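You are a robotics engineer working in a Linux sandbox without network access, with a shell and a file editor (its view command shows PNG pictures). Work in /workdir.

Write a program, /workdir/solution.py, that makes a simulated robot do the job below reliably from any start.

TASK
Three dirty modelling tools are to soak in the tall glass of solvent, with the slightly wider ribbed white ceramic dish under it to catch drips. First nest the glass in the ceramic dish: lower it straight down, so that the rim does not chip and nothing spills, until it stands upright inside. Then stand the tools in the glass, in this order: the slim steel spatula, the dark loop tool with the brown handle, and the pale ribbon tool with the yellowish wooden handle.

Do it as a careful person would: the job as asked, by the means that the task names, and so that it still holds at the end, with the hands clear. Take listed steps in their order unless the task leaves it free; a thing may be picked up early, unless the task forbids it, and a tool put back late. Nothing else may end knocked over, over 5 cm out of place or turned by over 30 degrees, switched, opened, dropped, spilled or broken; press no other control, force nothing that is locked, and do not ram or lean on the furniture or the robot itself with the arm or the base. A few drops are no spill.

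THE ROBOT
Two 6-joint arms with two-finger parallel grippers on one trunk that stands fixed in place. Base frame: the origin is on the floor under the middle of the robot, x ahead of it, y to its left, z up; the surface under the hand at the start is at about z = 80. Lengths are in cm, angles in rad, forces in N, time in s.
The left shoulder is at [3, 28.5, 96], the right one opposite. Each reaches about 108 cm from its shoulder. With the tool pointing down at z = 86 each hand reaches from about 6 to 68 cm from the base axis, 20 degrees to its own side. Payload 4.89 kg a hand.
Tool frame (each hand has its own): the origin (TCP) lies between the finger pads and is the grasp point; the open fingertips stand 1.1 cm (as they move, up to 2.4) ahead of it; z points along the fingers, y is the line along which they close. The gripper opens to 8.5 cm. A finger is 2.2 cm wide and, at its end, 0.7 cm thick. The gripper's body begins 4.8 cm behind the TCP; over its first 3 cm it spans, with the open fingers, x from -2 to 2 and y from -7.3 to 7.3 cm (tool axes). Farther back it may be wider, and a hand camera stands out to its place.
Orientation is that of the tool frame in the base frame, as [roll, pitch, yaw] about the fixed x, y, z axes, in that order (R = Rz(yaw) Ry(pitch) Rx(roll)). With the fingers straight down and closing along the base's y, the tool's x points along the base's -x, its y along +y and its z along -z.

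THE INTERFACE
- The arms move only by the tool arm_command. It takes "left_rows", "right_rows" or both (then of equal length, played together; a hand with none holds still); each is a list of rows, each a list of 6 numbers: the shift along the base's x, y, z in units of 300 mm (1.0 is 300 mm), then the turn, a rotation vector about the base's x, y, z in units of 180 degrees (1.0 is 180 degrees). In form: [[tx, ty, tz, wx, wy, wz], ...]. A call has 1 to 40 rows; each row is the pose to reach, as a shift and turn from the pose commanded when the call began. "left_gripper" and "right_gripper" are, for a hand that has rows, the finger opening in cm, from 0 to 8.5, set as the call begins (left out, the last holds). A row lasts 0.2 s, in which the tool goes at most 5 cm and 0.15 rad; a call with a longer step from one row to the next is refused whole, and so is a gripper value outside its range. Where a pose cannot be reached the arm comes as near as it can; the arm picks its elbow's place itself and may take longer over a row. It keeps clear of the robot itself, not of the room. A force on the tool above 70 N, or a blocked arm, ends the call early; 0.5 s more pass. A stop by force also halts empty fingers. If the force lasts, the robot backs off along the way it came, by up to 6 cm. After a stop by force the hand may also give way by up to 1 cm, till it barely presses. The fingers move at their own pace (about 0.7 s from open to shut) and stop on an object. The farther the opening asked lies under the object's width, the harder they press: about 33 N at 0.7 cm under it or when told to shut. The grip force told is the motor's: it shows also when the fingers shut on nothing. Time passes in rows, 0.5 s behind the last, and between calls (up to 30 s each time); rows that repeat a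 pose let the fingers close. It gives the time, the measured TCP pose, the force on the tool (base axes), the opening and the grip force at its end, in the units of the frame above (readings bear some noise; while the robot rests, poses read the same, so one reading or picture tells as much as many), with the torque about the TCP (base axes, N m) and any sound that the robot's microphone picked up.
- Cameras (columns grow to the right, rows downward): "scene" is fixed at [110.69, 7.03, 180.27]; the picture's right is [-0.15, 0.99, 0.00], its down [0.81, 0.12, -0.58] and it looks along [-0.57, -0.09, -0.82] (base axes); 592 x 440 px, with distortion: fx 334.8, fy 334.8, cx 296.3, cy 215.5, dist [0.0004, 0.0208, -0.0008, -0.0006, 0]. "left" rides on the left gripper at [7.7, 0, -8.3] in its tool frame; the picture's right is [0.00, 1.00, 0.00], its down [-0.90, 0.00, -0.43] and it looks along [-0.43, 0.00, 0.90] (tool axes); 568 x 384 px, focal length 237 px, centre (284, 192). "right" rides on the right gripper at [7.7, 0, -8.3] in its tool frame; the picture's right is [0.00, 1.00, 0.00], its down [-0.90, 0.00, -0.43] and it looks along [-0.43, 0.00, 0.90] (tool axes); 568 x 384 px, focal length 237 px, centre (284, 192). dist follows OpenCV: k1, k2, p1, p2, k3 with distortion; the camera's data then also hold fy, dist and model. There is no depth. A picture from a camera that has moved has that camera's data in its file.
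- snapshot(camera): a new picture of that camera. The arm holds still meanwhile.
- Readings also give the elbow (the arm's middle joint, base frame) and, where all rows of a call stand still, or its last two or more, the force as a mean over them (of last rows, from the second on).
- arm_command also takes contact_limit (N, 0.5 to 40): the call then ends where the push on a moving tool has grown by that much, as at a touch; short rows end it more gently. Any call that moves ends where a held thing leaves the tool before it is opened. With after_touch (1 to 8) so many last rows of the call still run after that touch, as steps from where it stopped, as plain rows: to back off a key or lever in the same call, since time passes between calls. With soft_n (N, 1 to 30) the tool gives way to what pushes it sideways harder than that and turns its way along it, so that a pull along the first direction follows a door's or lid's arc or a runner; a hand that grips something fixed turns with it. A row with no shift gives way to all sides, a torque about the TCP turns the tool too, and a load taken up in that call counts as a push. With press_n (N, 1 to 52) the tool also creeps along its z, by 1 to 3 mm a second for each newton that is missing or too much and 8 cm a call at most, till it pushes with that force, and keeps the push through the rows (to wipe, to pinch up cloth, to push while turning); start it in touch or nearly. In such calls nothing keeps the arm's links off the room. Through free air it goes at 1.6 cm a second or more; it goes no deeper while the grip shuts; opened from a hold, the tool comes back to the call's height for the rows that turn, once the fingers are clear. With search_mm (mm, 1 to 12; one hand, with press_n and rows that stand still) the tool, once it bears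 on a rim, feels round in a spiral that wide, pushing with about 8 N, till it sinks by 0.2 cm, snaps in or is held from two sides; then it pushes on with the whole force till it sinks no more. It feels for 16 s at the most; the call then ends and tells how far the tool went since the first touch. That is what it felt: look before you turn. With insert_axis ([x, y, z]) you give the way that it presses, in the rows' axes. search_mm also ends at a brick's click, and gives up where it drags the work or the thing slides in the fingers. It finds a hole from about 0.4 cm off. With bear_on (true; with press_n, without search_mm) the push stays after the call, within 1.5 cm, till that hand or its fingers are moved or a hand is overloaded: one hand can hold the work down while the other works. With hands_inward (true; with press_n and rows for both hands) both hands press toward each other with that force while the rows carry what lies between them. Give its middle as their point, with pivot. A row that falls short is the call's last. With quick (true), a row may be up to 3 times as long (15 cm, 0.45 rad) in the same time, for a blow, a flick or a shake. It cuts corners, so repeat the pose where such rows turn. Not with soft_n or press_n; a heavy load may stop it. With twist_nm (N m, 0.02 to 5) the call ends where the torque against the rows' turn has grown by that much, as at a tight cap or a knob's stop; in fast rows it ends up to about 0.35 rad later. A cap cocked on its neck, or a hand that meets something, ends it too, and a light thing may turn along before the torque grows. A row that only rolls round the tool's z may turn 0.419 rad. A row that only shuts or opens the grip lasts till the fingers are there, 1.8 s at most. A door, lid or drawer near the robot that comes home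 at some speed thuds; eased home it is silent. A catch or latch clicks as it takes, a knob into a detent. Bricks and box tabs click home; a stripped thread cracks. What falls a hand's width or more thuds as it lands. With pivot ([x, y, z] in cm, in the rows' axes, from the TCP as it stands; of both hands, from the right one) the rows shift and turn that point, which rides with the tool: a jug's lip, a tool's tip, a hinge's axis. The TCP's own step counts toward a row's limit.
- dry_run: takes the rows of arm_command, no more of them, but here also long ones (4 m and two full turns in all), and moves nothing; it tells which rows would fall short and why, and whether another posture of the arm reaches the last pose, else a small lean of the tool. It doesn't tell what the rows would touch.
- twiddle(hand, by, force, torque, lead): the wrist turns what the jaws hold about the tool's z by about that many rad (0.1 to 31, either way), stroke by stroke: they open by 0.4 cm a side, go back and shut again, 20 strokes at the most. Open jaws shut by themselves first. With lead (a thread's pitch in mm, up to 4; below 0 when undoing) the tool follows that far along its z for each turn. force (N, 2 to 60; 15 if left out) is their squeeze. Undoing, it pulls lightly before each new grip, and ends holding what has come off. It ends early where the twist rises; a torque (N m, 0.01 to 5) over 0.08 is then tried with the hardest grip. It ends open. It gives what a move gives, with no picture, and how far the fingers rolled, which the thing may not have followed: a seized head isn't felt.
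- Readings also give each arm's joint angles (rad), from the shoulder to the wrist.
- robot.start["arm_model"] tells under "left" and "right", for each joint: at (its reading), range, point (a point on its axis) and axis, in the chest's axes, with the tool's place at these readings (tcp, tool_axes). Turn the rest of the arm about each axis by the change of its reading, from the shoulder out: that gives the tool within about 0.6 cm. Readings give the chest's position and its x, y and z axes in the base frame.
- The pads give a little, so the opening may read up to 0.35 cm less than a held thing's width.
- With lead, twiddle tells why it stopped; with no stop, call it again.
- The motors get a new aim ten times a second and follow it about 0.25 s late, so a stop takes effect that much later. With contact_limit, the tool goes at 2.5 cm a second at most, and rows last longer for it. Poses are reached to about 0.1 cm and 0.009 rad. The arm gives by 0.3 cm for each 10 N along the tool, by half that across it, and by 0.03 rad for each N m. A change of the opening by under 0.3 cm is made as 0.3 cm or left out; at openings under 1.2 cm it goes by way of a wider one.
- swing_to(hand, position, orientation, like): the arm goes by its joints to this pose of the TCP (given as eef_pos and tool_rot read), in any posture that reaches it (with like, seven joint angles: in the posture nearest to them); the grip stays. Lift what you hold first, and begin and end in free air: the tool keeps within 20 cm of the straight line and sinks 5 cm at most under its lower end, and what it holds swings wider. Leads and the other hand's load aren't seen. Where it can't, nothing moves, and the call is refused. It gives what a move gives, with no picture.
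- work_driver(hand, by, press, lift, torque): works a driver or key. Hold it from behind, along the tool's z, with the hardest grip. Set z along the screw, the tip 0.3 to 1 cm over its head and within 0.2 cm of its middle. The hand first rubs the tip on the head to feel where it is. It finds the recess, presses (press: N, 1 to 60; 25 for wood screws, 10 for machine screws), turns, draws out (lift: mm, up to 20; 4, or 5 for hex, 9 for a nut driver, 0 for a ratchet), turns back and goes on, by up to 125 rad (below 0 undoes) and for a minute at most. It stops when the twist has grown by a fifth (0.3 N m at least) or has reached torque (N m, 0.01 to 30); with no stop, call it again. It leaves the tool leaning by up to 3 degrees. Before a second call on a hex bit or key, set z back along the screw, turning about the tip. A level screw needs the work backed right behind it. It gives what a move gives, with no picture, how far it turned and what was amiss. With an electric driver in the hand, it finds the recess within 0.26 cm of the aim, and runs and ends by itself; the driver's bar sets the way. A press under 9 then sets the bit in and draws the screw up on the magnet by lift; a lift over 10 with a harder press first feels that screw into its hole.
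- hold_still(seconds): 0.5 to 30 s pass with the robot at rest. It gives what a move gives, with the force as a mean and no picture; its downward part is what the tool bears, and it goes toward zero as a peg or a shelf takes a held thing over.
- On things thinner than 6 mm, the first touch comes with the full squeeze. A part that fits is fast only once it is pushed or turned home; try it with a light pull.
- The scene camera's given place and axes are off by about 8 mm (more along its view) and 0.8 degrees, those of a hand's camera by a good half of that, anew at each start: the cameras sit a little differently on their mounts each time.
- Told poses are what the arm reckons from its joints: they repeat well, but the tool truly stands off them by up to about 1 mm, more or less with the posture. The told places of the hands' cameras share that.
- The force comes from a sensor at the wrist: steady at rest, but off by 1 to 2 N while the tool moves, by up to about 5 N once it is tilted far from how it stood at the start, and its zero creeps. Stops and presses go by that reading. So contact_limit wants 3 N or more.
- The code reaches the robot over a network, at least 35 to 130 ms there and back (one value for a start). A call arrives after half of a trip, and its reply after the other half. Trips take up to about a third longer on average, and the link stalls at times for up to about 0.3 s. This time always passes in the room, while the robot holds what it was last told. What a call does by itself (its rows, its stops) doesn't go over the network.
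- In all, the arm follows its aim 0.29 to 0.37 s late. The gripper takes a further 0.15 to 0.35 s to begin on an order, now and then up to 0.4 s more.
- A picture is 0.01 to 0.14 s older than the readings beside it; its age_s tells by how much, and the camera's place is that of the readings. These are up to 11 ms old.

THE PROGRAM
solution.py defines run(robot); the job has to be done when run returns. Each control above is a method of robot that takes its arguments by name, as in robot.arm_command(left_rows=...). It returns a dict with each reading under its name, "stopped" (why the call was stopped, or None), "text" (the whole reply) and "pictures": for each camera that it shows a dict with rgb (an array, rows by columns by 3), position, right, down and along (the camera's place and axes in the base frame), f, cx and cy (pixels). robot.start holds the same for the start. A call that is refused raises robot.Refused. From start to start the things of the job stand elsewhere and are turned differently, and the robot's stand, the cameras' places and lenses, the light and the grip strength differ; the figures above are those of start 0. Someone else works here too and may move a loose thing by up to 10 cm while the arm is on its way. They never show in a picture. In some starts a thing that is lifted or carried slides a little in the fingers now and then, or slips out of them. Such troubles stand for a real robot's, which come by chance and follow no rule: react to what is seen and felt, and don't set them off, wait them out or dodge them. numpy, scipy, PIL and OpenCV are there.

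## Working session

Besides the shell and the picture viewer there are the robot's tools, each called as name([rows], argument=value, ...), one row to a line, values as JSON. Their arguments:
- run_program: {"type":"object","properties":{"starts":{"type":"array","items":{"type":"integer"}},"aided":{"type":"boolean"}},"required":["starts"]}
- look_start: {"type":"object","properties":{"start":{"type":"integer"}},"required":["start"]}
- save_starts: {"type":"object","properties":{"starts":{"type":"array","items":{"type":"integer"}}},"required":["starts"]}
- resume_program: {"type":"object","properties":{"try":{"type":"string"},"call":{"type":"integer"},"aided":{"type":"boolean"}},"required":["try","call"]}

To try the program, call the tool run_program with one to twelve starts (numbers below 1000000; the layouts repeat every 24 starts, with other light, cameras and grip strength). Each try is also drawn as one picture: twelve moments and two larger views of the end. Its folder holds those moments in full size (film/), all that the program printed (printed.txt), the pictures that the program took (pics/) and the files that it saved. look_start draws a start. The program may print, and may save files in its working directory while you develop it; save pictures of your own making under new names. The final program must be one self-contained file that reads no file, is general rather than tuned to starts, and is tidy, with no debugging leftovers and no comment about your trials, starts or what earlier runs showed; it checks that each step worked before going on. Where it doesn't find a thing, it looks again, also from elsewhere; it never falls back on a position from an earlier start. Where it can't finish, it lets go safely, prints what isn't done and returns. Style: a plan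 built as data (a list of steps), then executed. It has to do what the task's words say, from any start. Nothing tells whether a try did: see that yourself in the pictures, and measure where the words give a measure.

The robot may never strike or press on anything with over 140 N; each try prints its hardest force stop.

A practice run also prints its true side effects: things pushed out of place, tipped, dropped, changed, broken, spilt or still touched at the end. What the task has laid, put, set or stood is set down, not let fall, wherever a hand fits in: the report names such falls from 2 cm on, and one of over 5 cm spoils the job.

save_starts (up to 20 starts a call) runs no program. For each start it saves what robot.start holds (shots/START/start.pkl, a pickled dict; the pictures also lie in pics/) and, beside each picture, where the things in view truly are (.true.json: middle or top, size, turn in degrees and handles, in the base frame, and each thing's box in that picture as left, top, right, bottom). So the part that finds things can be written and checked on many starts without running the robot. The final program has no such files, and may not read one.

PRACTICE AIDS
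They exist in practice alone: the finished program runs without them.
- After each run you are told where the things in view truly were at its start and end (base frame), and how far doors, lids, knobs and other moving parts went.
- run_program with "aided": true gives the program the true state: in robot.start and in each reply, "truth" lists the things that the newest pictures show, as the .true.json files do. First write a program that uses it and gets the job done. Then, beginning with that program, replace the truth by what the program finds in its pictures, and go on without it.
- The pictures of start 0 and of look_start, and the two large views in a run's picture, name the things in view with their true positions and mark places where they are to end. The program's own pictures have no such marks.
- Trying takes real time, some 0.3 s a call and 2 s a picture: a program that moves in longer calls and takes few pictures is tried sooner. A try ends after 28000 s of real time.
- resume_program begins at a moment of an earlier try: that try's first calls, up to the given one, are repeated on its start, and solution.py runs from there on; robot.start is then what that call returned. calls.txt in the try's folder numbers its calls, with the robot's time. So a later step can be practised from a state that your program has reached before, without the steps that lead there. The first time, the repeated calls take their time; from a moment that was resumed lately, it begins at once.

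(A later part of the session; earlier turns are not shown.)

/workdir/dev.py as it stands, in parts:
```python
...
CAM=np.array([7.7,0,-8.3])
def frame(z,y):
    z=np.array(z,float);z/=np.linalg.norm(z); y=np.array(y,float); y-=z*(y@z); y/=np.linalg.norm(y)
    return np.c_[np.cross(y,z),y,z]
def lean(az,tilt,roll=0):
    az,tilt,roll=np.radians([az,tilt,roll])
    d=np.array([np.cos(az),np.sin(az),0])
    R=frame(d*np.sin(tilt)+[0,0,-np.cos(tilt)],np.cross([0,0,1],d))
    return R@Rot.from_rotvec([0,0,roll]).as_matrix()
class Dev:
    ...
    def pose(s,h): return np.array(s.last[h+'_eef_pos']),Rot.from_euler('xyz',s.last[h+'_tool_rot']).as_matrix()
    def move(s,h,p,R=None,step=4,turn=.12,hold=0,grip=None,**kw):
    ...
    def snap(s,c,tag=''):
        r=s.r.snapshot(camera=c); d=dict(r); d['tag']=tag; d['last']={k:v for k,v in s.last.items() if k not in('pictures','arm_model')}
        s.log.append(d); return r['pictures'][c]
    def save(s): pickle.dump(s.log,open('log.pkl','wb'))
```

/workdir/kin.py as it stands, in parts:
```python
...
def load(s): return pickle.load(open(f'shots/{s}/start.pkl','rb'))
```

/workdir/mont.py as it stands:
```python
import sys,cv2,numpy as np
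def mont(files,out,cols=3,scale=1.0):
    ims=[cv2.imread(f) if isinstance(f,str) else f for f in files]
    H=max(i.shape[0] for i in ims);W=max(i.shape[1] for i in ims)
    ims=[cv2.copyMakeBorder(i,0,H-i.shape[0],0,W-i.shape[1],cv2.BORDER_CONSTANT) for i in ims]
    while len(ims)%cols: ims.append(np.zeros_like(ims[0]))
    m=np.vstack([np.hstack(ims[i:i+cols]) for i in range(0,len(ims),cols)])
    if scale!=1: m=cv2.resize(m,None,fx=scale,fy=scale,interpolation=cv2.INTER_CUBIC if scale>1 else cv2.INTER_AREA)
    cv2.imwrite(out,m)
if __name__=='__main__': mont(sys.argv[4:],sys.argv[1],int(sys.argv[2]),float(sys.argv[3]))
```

View /workdir/v/a.png

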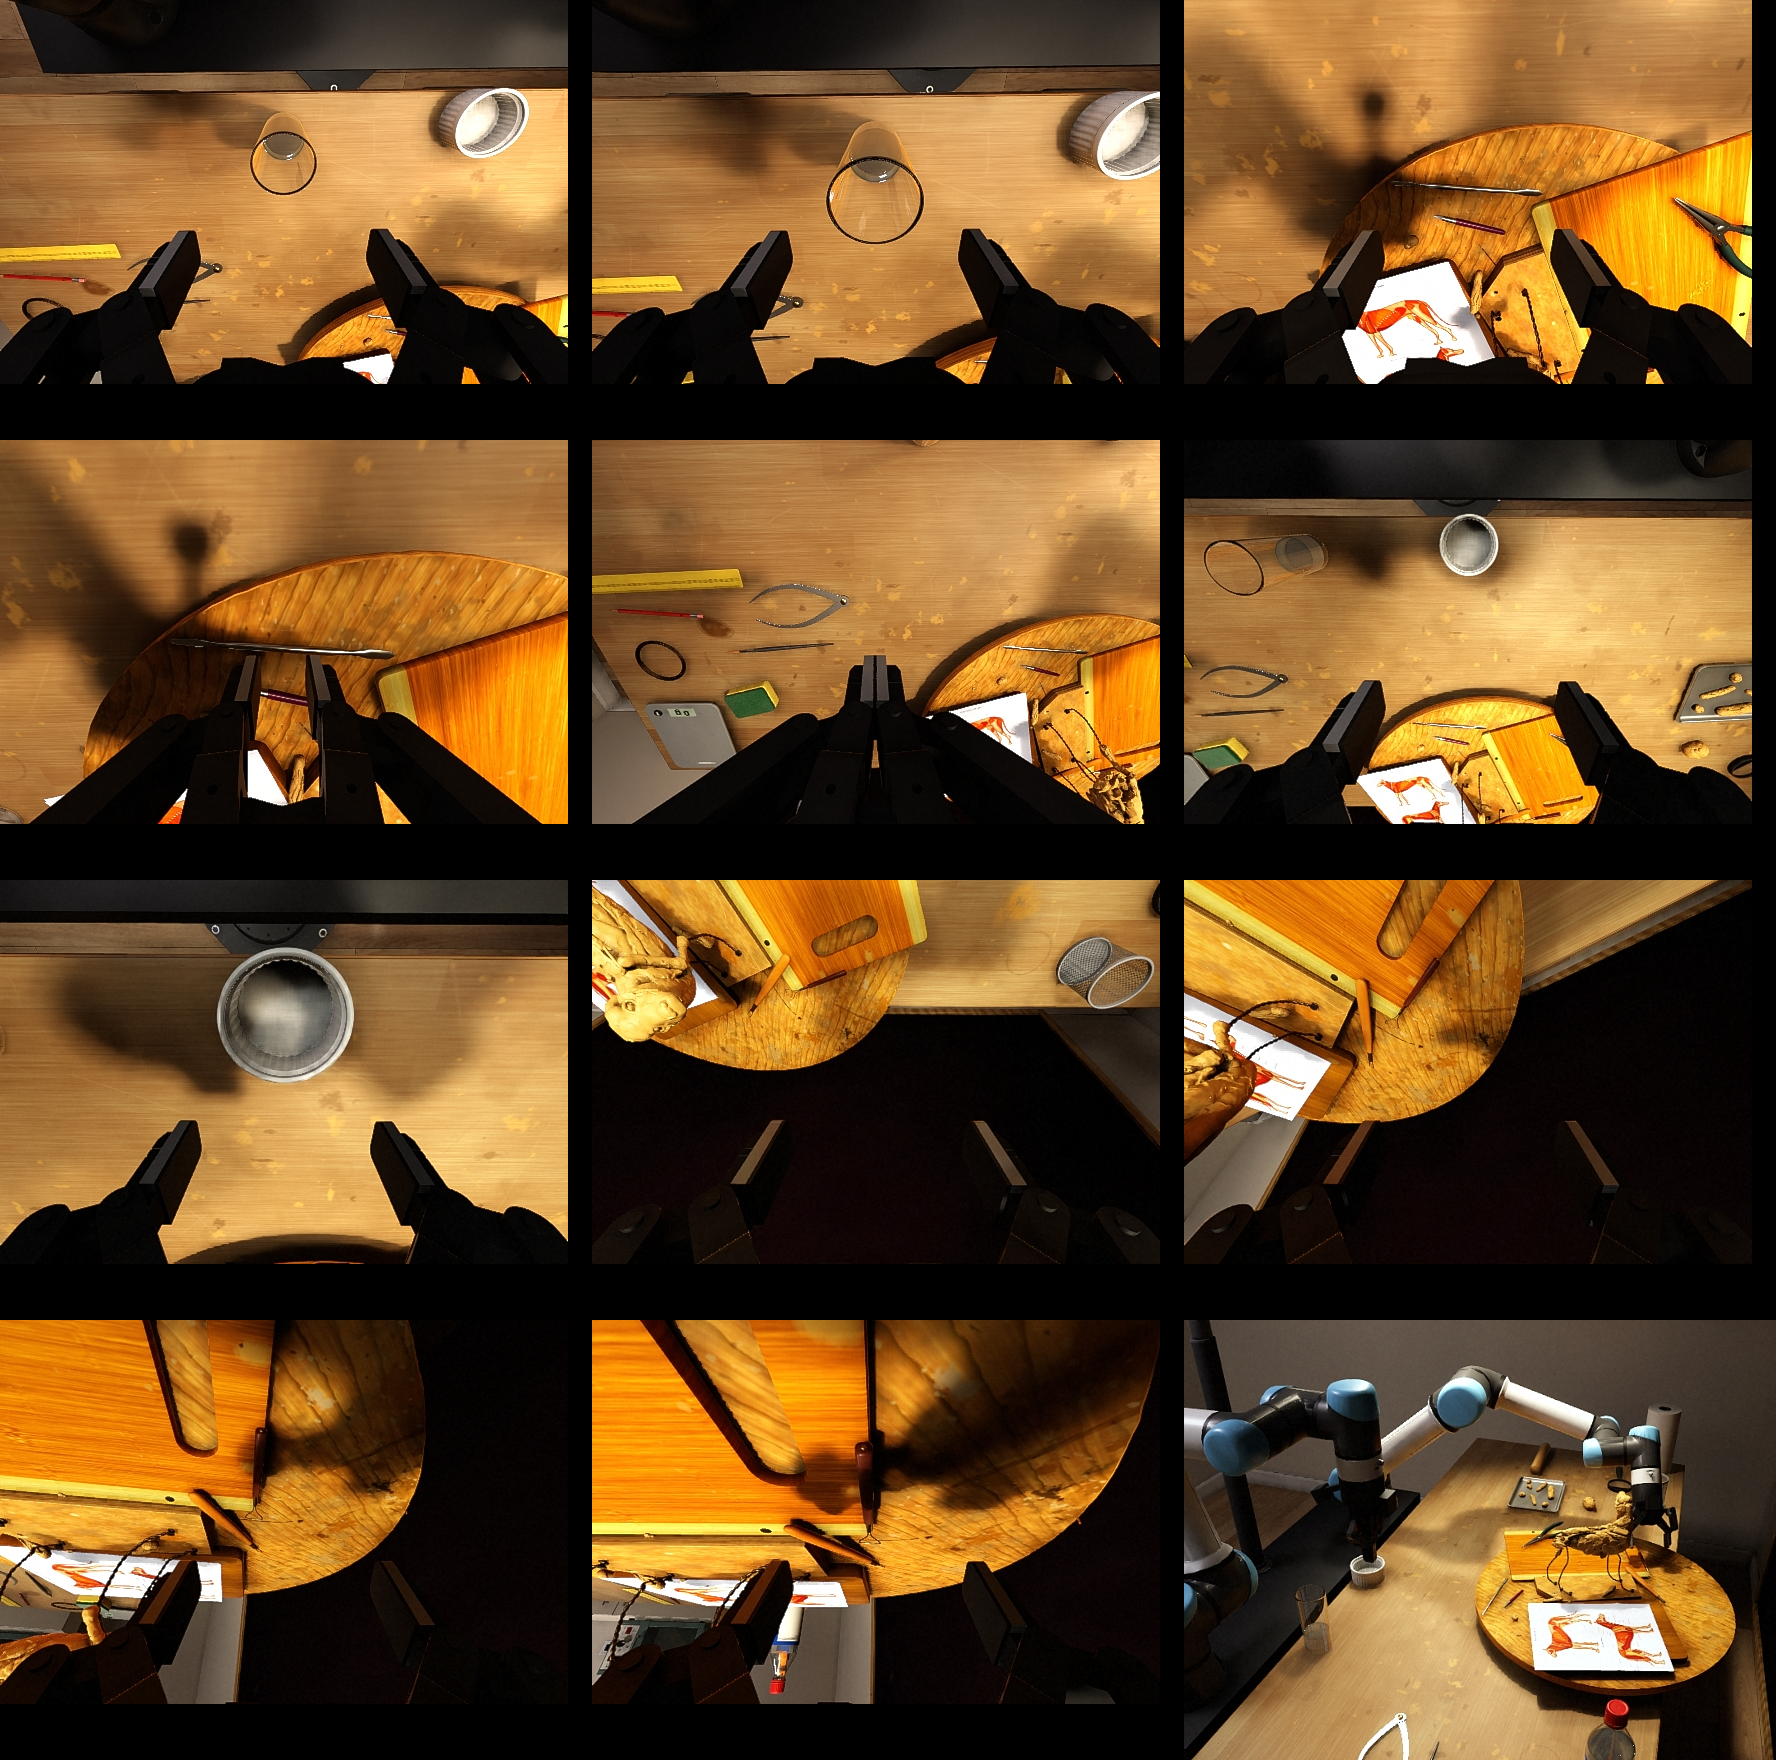

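```bash
cd /workdir; python3 -c "
import cv2,numpy as np
from mont import mont
P='runs/003_start4/pics/'
def c(f,x0,y0,x1,y1,k):
    im=cv2.imread(P+f)[y0:y1,x0:x1]
    im=(255*(im/255.)**0.7).astype('uint8')
    return cv2.resize(im,None,fx=k,fy=k,interpolation=cv2.INTER_CUBIC)
mont([c('029_left.png',170,100,330,260,4),c('027_left.png',160,90,320,250,4),c('025_left.png',130,60,290,220,4),c('011_right.png',160,160,400,280,2.66),c('009_right.png',200,130,370,260,3.7),c('030_scene.png',280,60,560,340,2.28)],'v/a.png',3)
"
```

```text
(no output)
```

View /workdir/v/a.png

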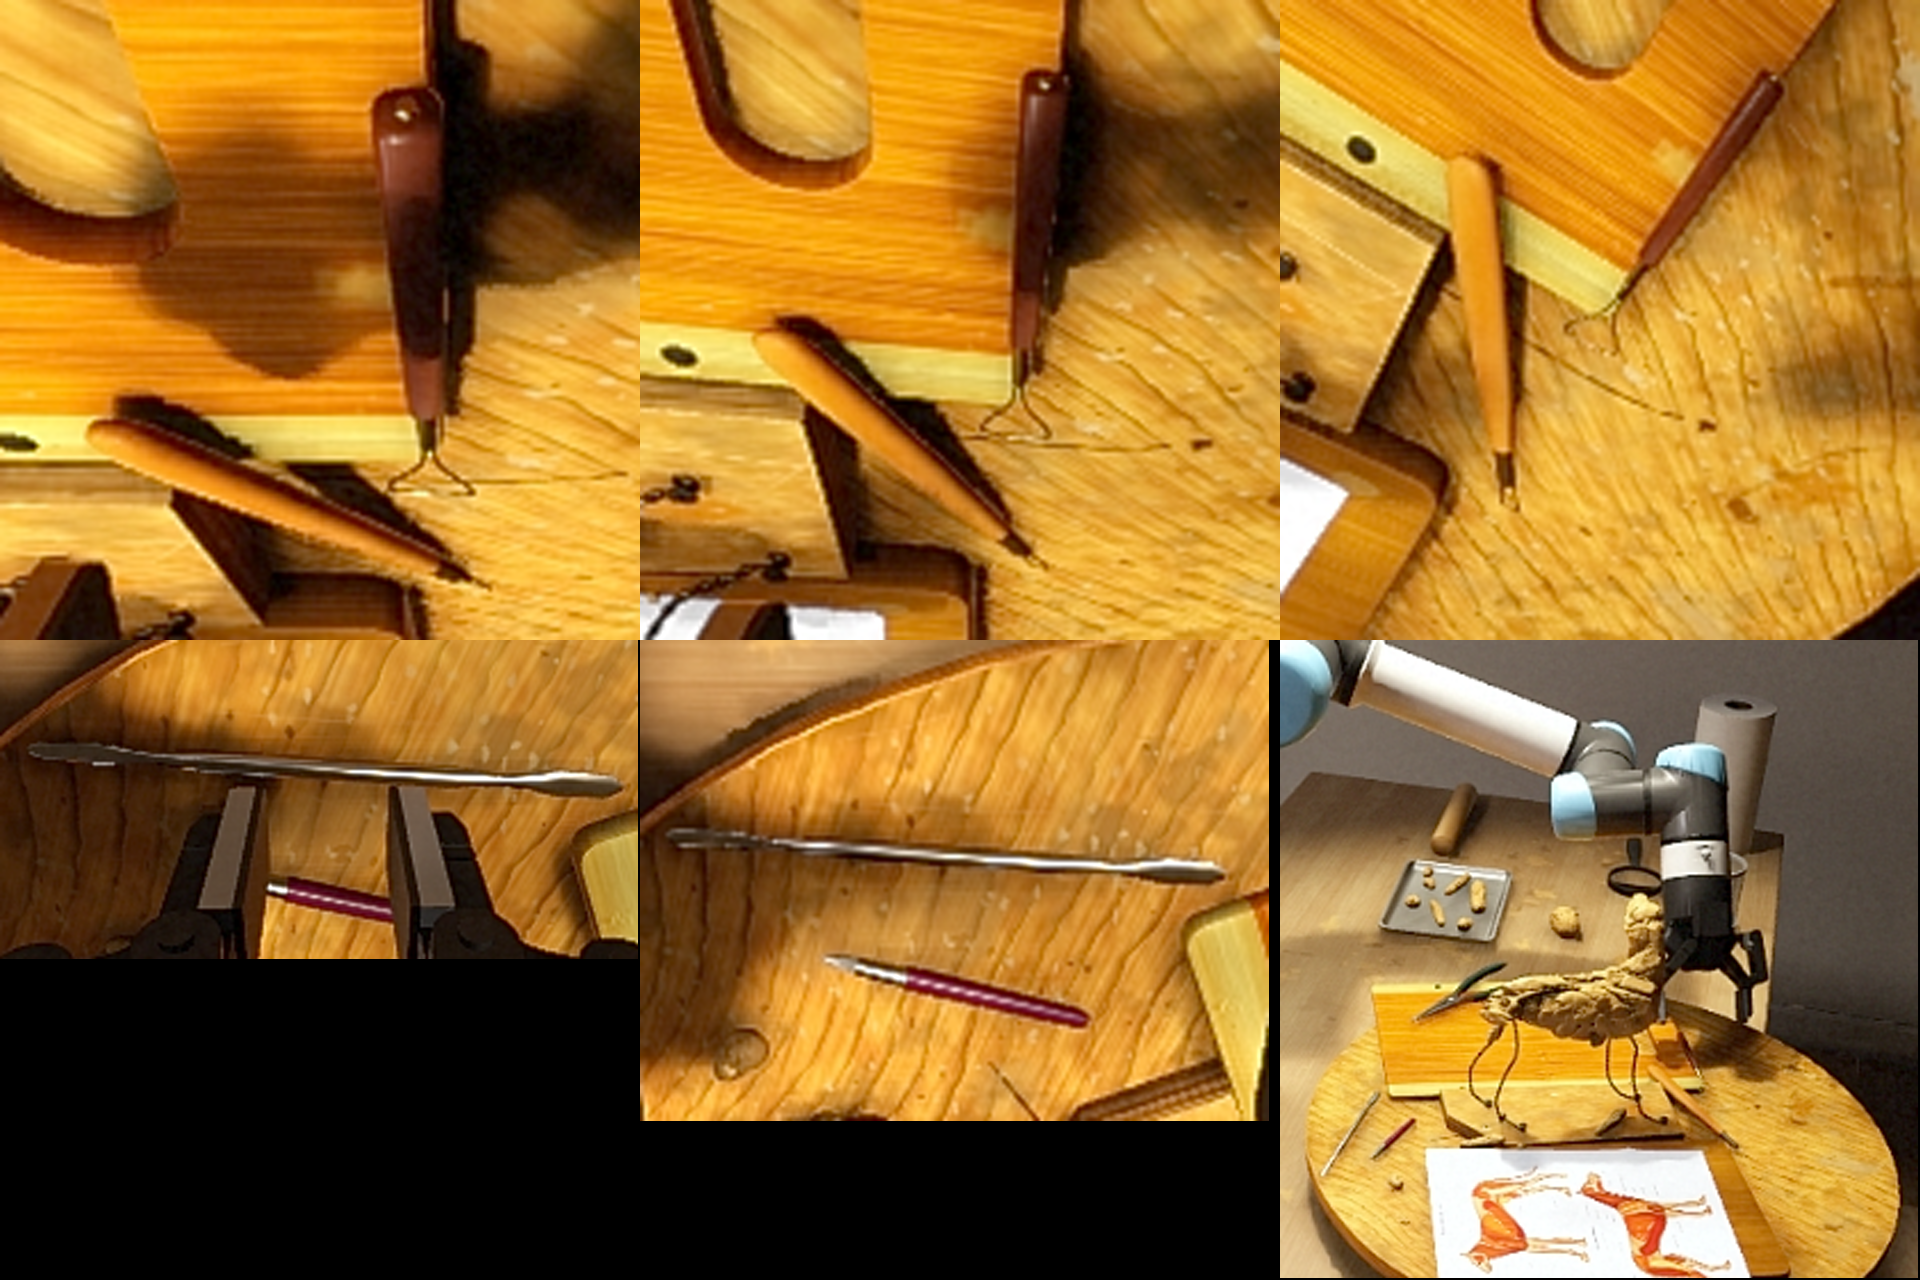

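```bash
cd /workdir; cat >> dev.py <<'E'
CAX=np.array([[0,1,0],[-0.9026,0,-0.4305],[-0.4305,0,0.9026]]).T
def view(cam,target,az,row=192):
    """tool pose whose camera is at cam and sees target at the middle column, given row"""
    cam=np.array(cam,float); a=np.array(target,float)-cam; a/=np.linalg.norm(a)
    h=np.array([np.cos(np.radians(az)),np.sin(np.radians(az)),0]); r=np.cross(h,a); r/=np.linalg.norm(r)
    C=np.c_[r,np.cross(a,r),a]@Rot.from_rotvec([np.arctan((row-192)/237.3),0,0]).as_matrix()
    R=C@CAX.T
    return cam-R@CAM,R
E
cat > exp2.py <<'E'
def run(robot):
    D=Dev(robot); T={t['name']:t for t in robot.start['truth']}
    g=np.array(T['tall glass']['centre']); d=np.array(T['spirit dish']['centre'])
    # profile of the right hand, seen by the left camera
    D.move('right',[40,-12,108],lean(0,0)@Rot.from_rotvec([0,0,-np.pi/2]).as_matrix())
    R=frame([0,-1,-0.0],[1,0,0]); R=Rot.from_rotvec([-0.0,0,0]).as_matrix()@R
    p,R=view([40,14,114],[40,-12,110],-90,150) if 0 else (None,None)
    C=np.c_[[1,0,0],[0,0,1],[0,-1,0]].astype(float); C=Rot.from_rotvec([0.15,0,0]).as_matrix()@C
    R=C@CAX.T; p=np.array([40,12,113])-R@CAM
    print(p,R)
    D.move('left',p+[0,10,5],R); D.move('left',p,R)
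    for w in (8.5,3,1.5,0.0):
        D.move('right',D.pose('right')[0],grip=w,hold=6); D.snap('left','prof%g'%w)
    D.move('right',[40,-12,108],lean(0,0)); D.snap('left','side'); D.snap('scene')
    D.move('right',[40,-18,104],lean(0,0)); D.snap('left','side')
    D.move('left',p+[0,20,10],R)
    D.move('left',[45,35,122],lean(0,0))
    # fingertip height on the table, floor of the dish
    D.move('right',[42,-25,100],lean(0,0)); D.move('right',[42,-25,84])
    D.move('right',[42,-25,81],step=.2,contact_limit=4); D.move('right',[42,-25,84],grip=2.5,hold=5)
    D.move('right',[42,-25,81],step=.2,contact_limit=4); D.move('right',[42,-25,105],grip=0)
    D.move('right',[d[0],d[1],105]); D.move('right',[d[0],d[1],86]); D.move('right',[d[0],d[1],82],step=.2,contact_limit=4)
    D.move('right',[d[0],d[1],105])
    # glass into the dish
    D.move('right',[g[0],g[1],105],grip=8.5); D.move('right',[g[0],g[1],92.5]); D.snap('right')
    D.move('right',[g[0],g[1],92.5],grip=5.3,hold=8); print(D.last['text']); D.snap('right')
    D.move('right',[g[0],g[1],98.5],step=1,hold=3); print(D.last['text'])
    D.move('right',[d[0],d[1],98.5],step=2); D.snap('right'); D.snap('left')
    D.move('right',[d[0],d[1],92],step=.3,contact_limit=4); print(D.last['text'])
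    D.move('right',D.pose('right')[0],grip=8.5,hold=6)
    D.move('right',[d[0],d[1],105],step=2);D.snap('right')
    print([t for t in D.log[-1]['truth'] if t['name'] in('tall glass','spirit dish')])
    D.move('right',[d[0],d[1],100],grip=1.0,hold=3)
    D.move('right',[d[0],d[1],90],step=.3,contact_limit=3.5); D.snap('right');D.snap('scene')
    D.move('right',[d[0],d[1],110],step=2); D.snap('scene')
    D.save()
E
cat dev.py exp2.py > solution.py
```

```text
(no output)
```

run_program(starts=[0], aided=true)

```text
start 0: the program ran to its end; ended at 79 s after 47 calls; force stops 0; side effects: none; picture: runs/004_start0/film.png
truly, at the start (base frame, cm): tall glass middle [25.8, -6.1, 87.5], turned 126.0 degrees; spirit dish middle [38.0, 6.3, 82.3], turned -149.0 degrees; steel spatula middle [59.5, -13.8, 85.8], turned -95.0 degrees; dark loop tool middle [92.4, 9.7, 86.8], turned -69.0 degrees; pale ribbon tool middle [93.6, 1.0, 86.4], turned -43.0 degrees; long-nosed pliers middle [64.3, 15.8, 87.1], turned -121.0 degrees; pliers arm middle [67.5, 16.7, 87.1], turned to 0.0 degrees (shut 0.0, open 32.0); clay nugget middle [66.2, -20.5, 86.0]; purple clay shaper middle [64.0, -13.6, 85.8], turned -107.0 degrees; bamboo board middle [73.8, 10.2, 86.0], turned -69.0 degrees; clay twist middle [73.5, -12.8, 87.2]; clay dog model middle [79.6, -4.3, 97.8], turned -67.0 degrees
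truly, at the end (base frame, cm): tall glass middle [38.0, 6.3, 88.3], turned 126.0 degrees; spirit dish middle [38.0, 6.3, 82.3], turned -149.0 degrees; steel spatula middle [59.5, -13.8, 85.8], turned -95.0 degrees; dark loop tool middle [92.4, 9.7, 86.8], turned -69.0 degrees; pale ribbon tool middle [93.6, 1.0, 86.4], turned -43.0 degrees; long-nosed pliers middle [64.3, 15.8, 87.1], turned -121.0 degrees; pliers arm middle [67.5, 16.7, 87.1], turned to 0.0 degrees (shut 0.0, open 32.0); purple clay shaper middle [64.0, -13.6, 85.8], turned -107.0 degrees; clay pellet middle [49.9, 47.7, 81.2]; bamboo board middle [73.8, 10.2, 86.0], turned -69.0 degrees; clay coil middle [54.2, 45.8, 81.0]; clay pellet middle [58.7, 43.2, 81.2]
truly, parts that move: pliers arm turns from 0 (shut) to 32 (open) degrees: 0 at the start, 0 to 0 on the way, 0 at the end; calipers leg turns from -10 (shut) to 70 (open) degrees: 0 at the start, 0 to 0 on the way, 0 at the end; middle bench drawer slides from 0 (shut) to 360 (open) mm: 0 at the start, 0 to 0 on the way, 0 at the end
, 0.0], [0.0, 0.0, 1.0]]
move right [38.   6.3 98.5] err [ 0.    0.09 -0.01] 0.0 None [-0.7, 0.0, -3.3] 6.19 [0.752, 0.239, 0.0, 1.714, 1.953, 1.569, 0.747] [] 61.1
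move right [38.   6.3 92. ] err [ 0.03 -0.04  1.36] 0.002 stopped in row 20 (right hand): the force on the tool changed by as much as was asked; the commanded pose now lies on the row's line, as far along as the tool got [-0.3, 0.5, -1.8] 6.19 [0.75, 0.29, 0.0, 1.792, 2.082, 1.569, 0.745] [] 65.7
t: 65.7
left_eef_pos: [45.1, 35.08, 121.95]
left_tool_rot: [-3.14, -0.002, 3.138]
left_ft_force: [0.0, 0.0, -0.1]
left_torque: [-0.01, 0.0, -0.01]
left_grip_width: 8.53
left_grip_force: 0.0
left_joint angles: [-0.169, -0.255, 0.0, 1.593, 1.335, 1.571, -0.173]
left_elbow: [-4.51, 39.49, 137.08]
right_eef_pos: [38.03, 6.26, 93.36]
right_tool_rot: [3.14, 0.0, -3.137]
right_ft_force: [-0.3, 0.5, -1.8]
right_torque: [-0.07, -0.07, 0.01]
right_grip_width: 6.19
right_grip_force: 27.3
right_joint angles: [0.75, 0.29, 0.0, 1.792, 2.082, 1.569, 0.745]
right_elbow: [14.41, -33.2, 136.7]
right joints allow a turn about the tool's z of: [2.269, -3.665]
chest position: [-0.01, -0.01, 95.99]
chest axes: [[1.0, 0.0, 0.0], [0.0, 1.0, 0.0], [0.0, 0.0, 1.0]]
stopped in row 20 (right hand): the force on the tool changed by as much as was asked; the commanded pose now lies on the row's line, as far along as the tool got
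move right [38.03  6.26 93.36] err [0. 0. 0.] 0.0 None [-1.0, 0.5, 0.9] 8.53 [0.75, 0.29, 0.0, 1.792, 2.082, 1.569, 0.745] [] 68.2
move right [ 38.    6.3 105. ] err [-0.03  0.04 -0.01] 0.0 None [-0.3, 0.3, -0.5] 8.53 [0.752, 0.192, 0.0, 1.599, 1.791, 1.569, 0.747] [] 70.0
[{'name': 'tall glass', 'centre': [38.0, 6.3, 88.3], 'size': [6.4, 6.2, 15.0], 'yaw': 126.0, 'tilt': 0, 'foot_top_z': [80.8, 95.8]}, {'name': 'spirit dish', 'centre': [38.0, 6.3, 82.3], 'size': [9.0, 8.8, 4.6], 'yaw': -149.0, 'tilt': 0, 'foot_top_z': [80.0, 84.6]}]
move right [ 38.    6.3 100. ] err [ 0.   -0.08 -0.01] 0.002 None [-0.6, -0.3, -0.2] 1.05 [0.752, 0.223, 0.0, 1.693, 1.916, 1.573, 0.747] [] 71.7
move right [38.   6.3 90. ] err [0.02 0.02 4.05] 0.0 stopped in row 22 (right hand): the force on the tool changed by as much as was asked; the commanded pose now lies on the row's line, as far along as the tool got [-0.5, -0.6, 1.7] 1.05 [0.752, 0.283, 0.0, 1.782, 2.065, 1.571, 0.749] [] 76.8
move right [ 38.    6.3 110. ] err [-0.08 -0.04  0.06] 0.0 None [-0.4, 0.1, -0.4] 1.05 [0.754, 0.171, 0.0, 1.492, 1.665, 1.573, 0.749] [] 79.2
```

```bash
cd /workdir; grep '^move' runs/004_start0/printed.txt | cut -c1-260 | sed 's/the force on the tool changed.*tool got//' | tail -n 21| cut -c1-150; python3 mont.py v/a.png 4 0.8 $(ls runs/004_start0/pics/*.png | tail -n +4 | head -16); ls runs/004_start0/pics/*.png | tail -n +4 | xargs -n1 basename | tr '\n' ' '
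```

```text
move right [ 42 -25 100] err [-0.02 -0.05 -0.01] 0.008 None [-0.2, 0.0, 0.1] 0.0 [0.094, -0.227, 0.0, 2.142, 1.918, 1.566, 0.089] [] 30.0
move right [ 42 -25  84] err [ 0.01  0.05 -0.03] 0.004 None [0.0, 0.8, 0.2] 0.0 [0.098, 0.059, 0.0, 2.393, 2.454, 1.569, 0.094] [] 31.5
move right [ 42 -25  81] err [ 0.01 -0.02  1.42] 0.002 stopped in row 10 (right hand):  [0.3, 0.6, 0.5] 0.0 [0.096, 0.103, 0.0, 2.
move right [ 42 -25  84] err [ 0.01 -0.02 -0.06] 0.0 None [-0.3, 0.3, -0.4] 2.48 [0.096, 0.061, 0.0, 2.395, 2.457, 1.569, 0.093] [] 36.0
move right [ 42 -25  81] err [-0.02  0.08  1.41] 0.002 stopped in row 10 (right hand):  [-0.3, 0.1, 0.8] 2.48 [0.099, 0.103, 0.0, 
move right [ 42 -25 105] err [ 0.04  0.01 -0.03] 0.002 None [-0.1, 0.1, 0.5] 0.0 [0.098, -0.262, 0.0, 2.035, 1.778, 1.569, 0.093] [] 40.4
move right [ 38.    6.3 105. ] err [-0.07 -0.02  0.  ] 0.003 None [0.1, 0.0, -0.3] 0.0 [0.752, 0.188, 0.0, 1.602, 1.794, 1.571, 0.749] [] 42.8
move right [38.   6.3 86. ] err [ 0.01 -0.06 -0.01] 0.003 None [-0.4, 0.7, 0.2] 0.0 [0.75, 0.391, 0.0, 1.876, 2.271, 1.571, 0.747] [] 44.4
move right [38.   6.3 82. ] err [ 0.03 -0.03  1.19] 0.002 stopped in row 16 (right hand):  [-0.6, 0.3, 0.6] 0.0 [0.752, 0.436, 0.0
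move right [ 38.    6.3 105. ] err [-0.03 -0.03  0.06] 0.0 None [-0.6, 0.1, -0.5] 0.0 [0.752, 0.188, 0.0, 1.602, 1.794, 1.571, 0.749] [] 50.1
move right [ 25.8  -6.1 105. ] err [ 0.02  0.05 -0.05] 0.003 None [-0.5, 0.1, -0.4] 8.53 [0.733, -0.23, 0.0, 2.012, 1.787, 1.567, 0.728] [] 51.7
move right [25.8 -6.1 92.5] err [ 0.04  0.06 -0.04] 0.006 None [0.0, 0.5, 0.0] 8.53 [0.733, -0.091, 0.0, 2.248, 2.155, 1.569, 0.728] [] 53.2
move right [25.8 -6.1 92.5] err [ 0.   -0.02  0.06] 0.0 None [-0.5, -0.6, 0.1] 6.19 [0.731, -0.096, 0.0, 2.248, 2.154, 1.569, 0.728] [] 56.1
move right [25.8 -6.1 98.5] err [-0.01 -0.05 -0.03] 0.0 None [-0.5, -0.1, -4.1] 6.19 [0.731, -0.176, 0.0, 2.145, 1.969, 1.569, 0.728] [] 58.6
move right [38.   6.3 98.5] err [ 0.    0.09 -0.01] 0.0 None [-0.7, 0.0, -3.3] 6.19 [0.752, 0.239, 0.0, 1.714, 1.953, 1.569, 0.747] [] 61.1
move right [38.   6.3 92. ] err [ 0.03 -0.04  1.36] 0.002 stopped in row 20 (right hand):  [-0.3, 0.5, -1.8] 6.19 [0.75, 0.29, 0.0
move right [38.03  6.26 93.36] err [0. 0. 0.] 0.0 None [-1.0, 0.5, 0.9] 8.53 [0.75, 0.29, 0.0, 1.792, 2.082, 1.569, 0.745] [] 68.2
move right [ 38.    6.3 105. ] err [-0.03  0.04 -0.01] 0.0 None [-0.3, 0.3, -0.5] 8.53 [0.752, 0.192, 0.0, 1.599, 1.791, 1.569, 0.747] [] 70.0
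move right [ 38.    6.3 100. ] err [ 0.   -0.08 -0.01] 0.002 None [-0.6, -0.3, -0.2] 1.05 [0.752, 0.223, 0.0, 1.693, 1.916, 1.573, 0.747] [] 71.7
move right [38.   6.3 90. ] err [0.02 0.02 4.05] 0.0 stopped in row 22 (right hand):  [-0.5, -0.6, 1.7] 1.05 [0.752, 0.283, 0.0, 1
move right [ 38.    6.3 110. ] err [-0.08 -0.04  0.06] 0.0 None [-0.4, 0.1, -0.4] 1.05 [0.754, 0.171, 0.0, 1.492, 1.665, 1.573, 0.749] [] 79.2
006_left.png 009_left.png 011_left.png 014_left.png 016_left.png 017_scene.png 019_left.png 038_right.png 041_right.png 045_right.png 046_left.png 051_right.png 056_right.png 057_scene.png 059_scene.png 
```

View /workdir/v/a.png

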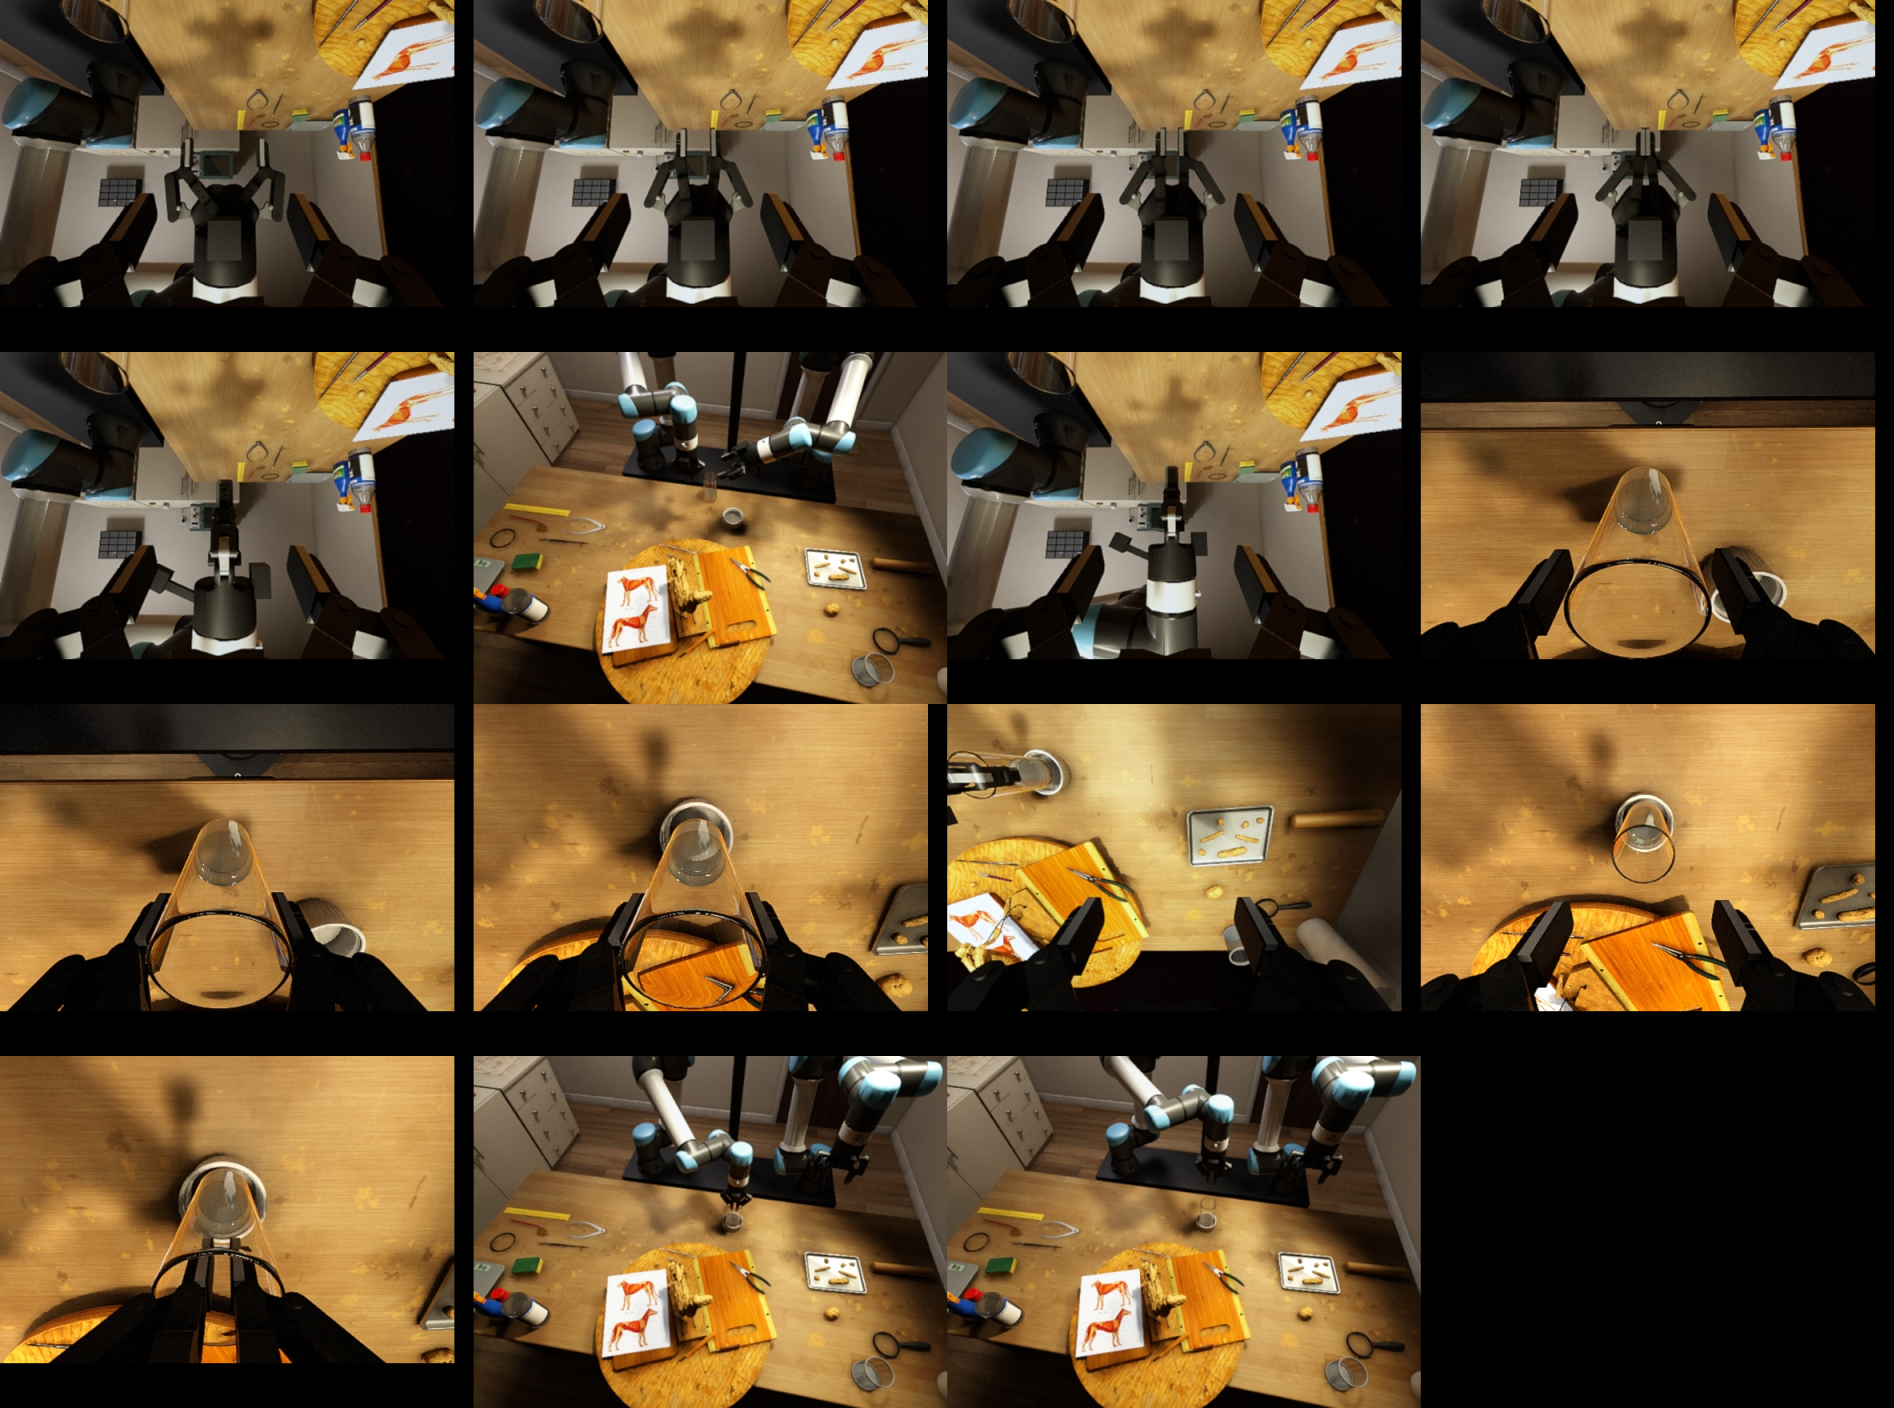

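```bash
cd /workdir; cat > prof.py <<'E'
import pickle,cv2,numpy as np
from scipy.spatial.transform import Rotation as Rot
from mont import mont
L=pickle.load(open('runs/004_start0/log.pkl','rb'))
out=[]
for i,ax in ((0,1),(2,1),(4,0),(6,0)):
    e=L[i]; pic=e['pictures']['left']; p=np.array(e['last']['right_eef_pos']);R=Rot.from_euler('xyz',e['last']['right_tool_rot']).as_matrix()
    k=30
    u,v=np.meshgrid(np.arange(-11,11,1/k),np.arange(-20,4,1/k))
    P=p+u[...,None]*R[:,ax]+v[...,None]*R[:,2]-pic['position']
    z=P@pic['along']; x=P@pic['right']/z*pic['f']+pic['cx']-.5;y=P@pic['down']/z*pic['f']+pic['cy']-.5
    im=cv2.remap(pic['rgb'][...,::-1].copy(),x.astype('f4'),y.astype('f4'),cv2.INTER_CUBIC)
    im=(255*(im/255.)**0.5).astype('uint8')
    for a in range(-10,11,2): cv2.line(im,((a+11)*k,0),((a+11)*k,24*k),(0,255,0) if a==0 else (255,128,0),1); cv2.putText(im,str(a),((a+11)*k,12),0,.4,(0,0,255))
    for a in range(-18,4,2): cv2.line(im,(0,(a+20)*k),(22*k,(a+20)*k),(0,255,0) if a==0 else (255,128,0),1); cv2.putText(im,str(a),(0,(a+20)*k),0,.4,(0,0,255))
    out.append(im)
mont(out[:2]+out[3:],'v/a.png',3,0.9)
E
python3 prof.py
```

```text
(no output)
```

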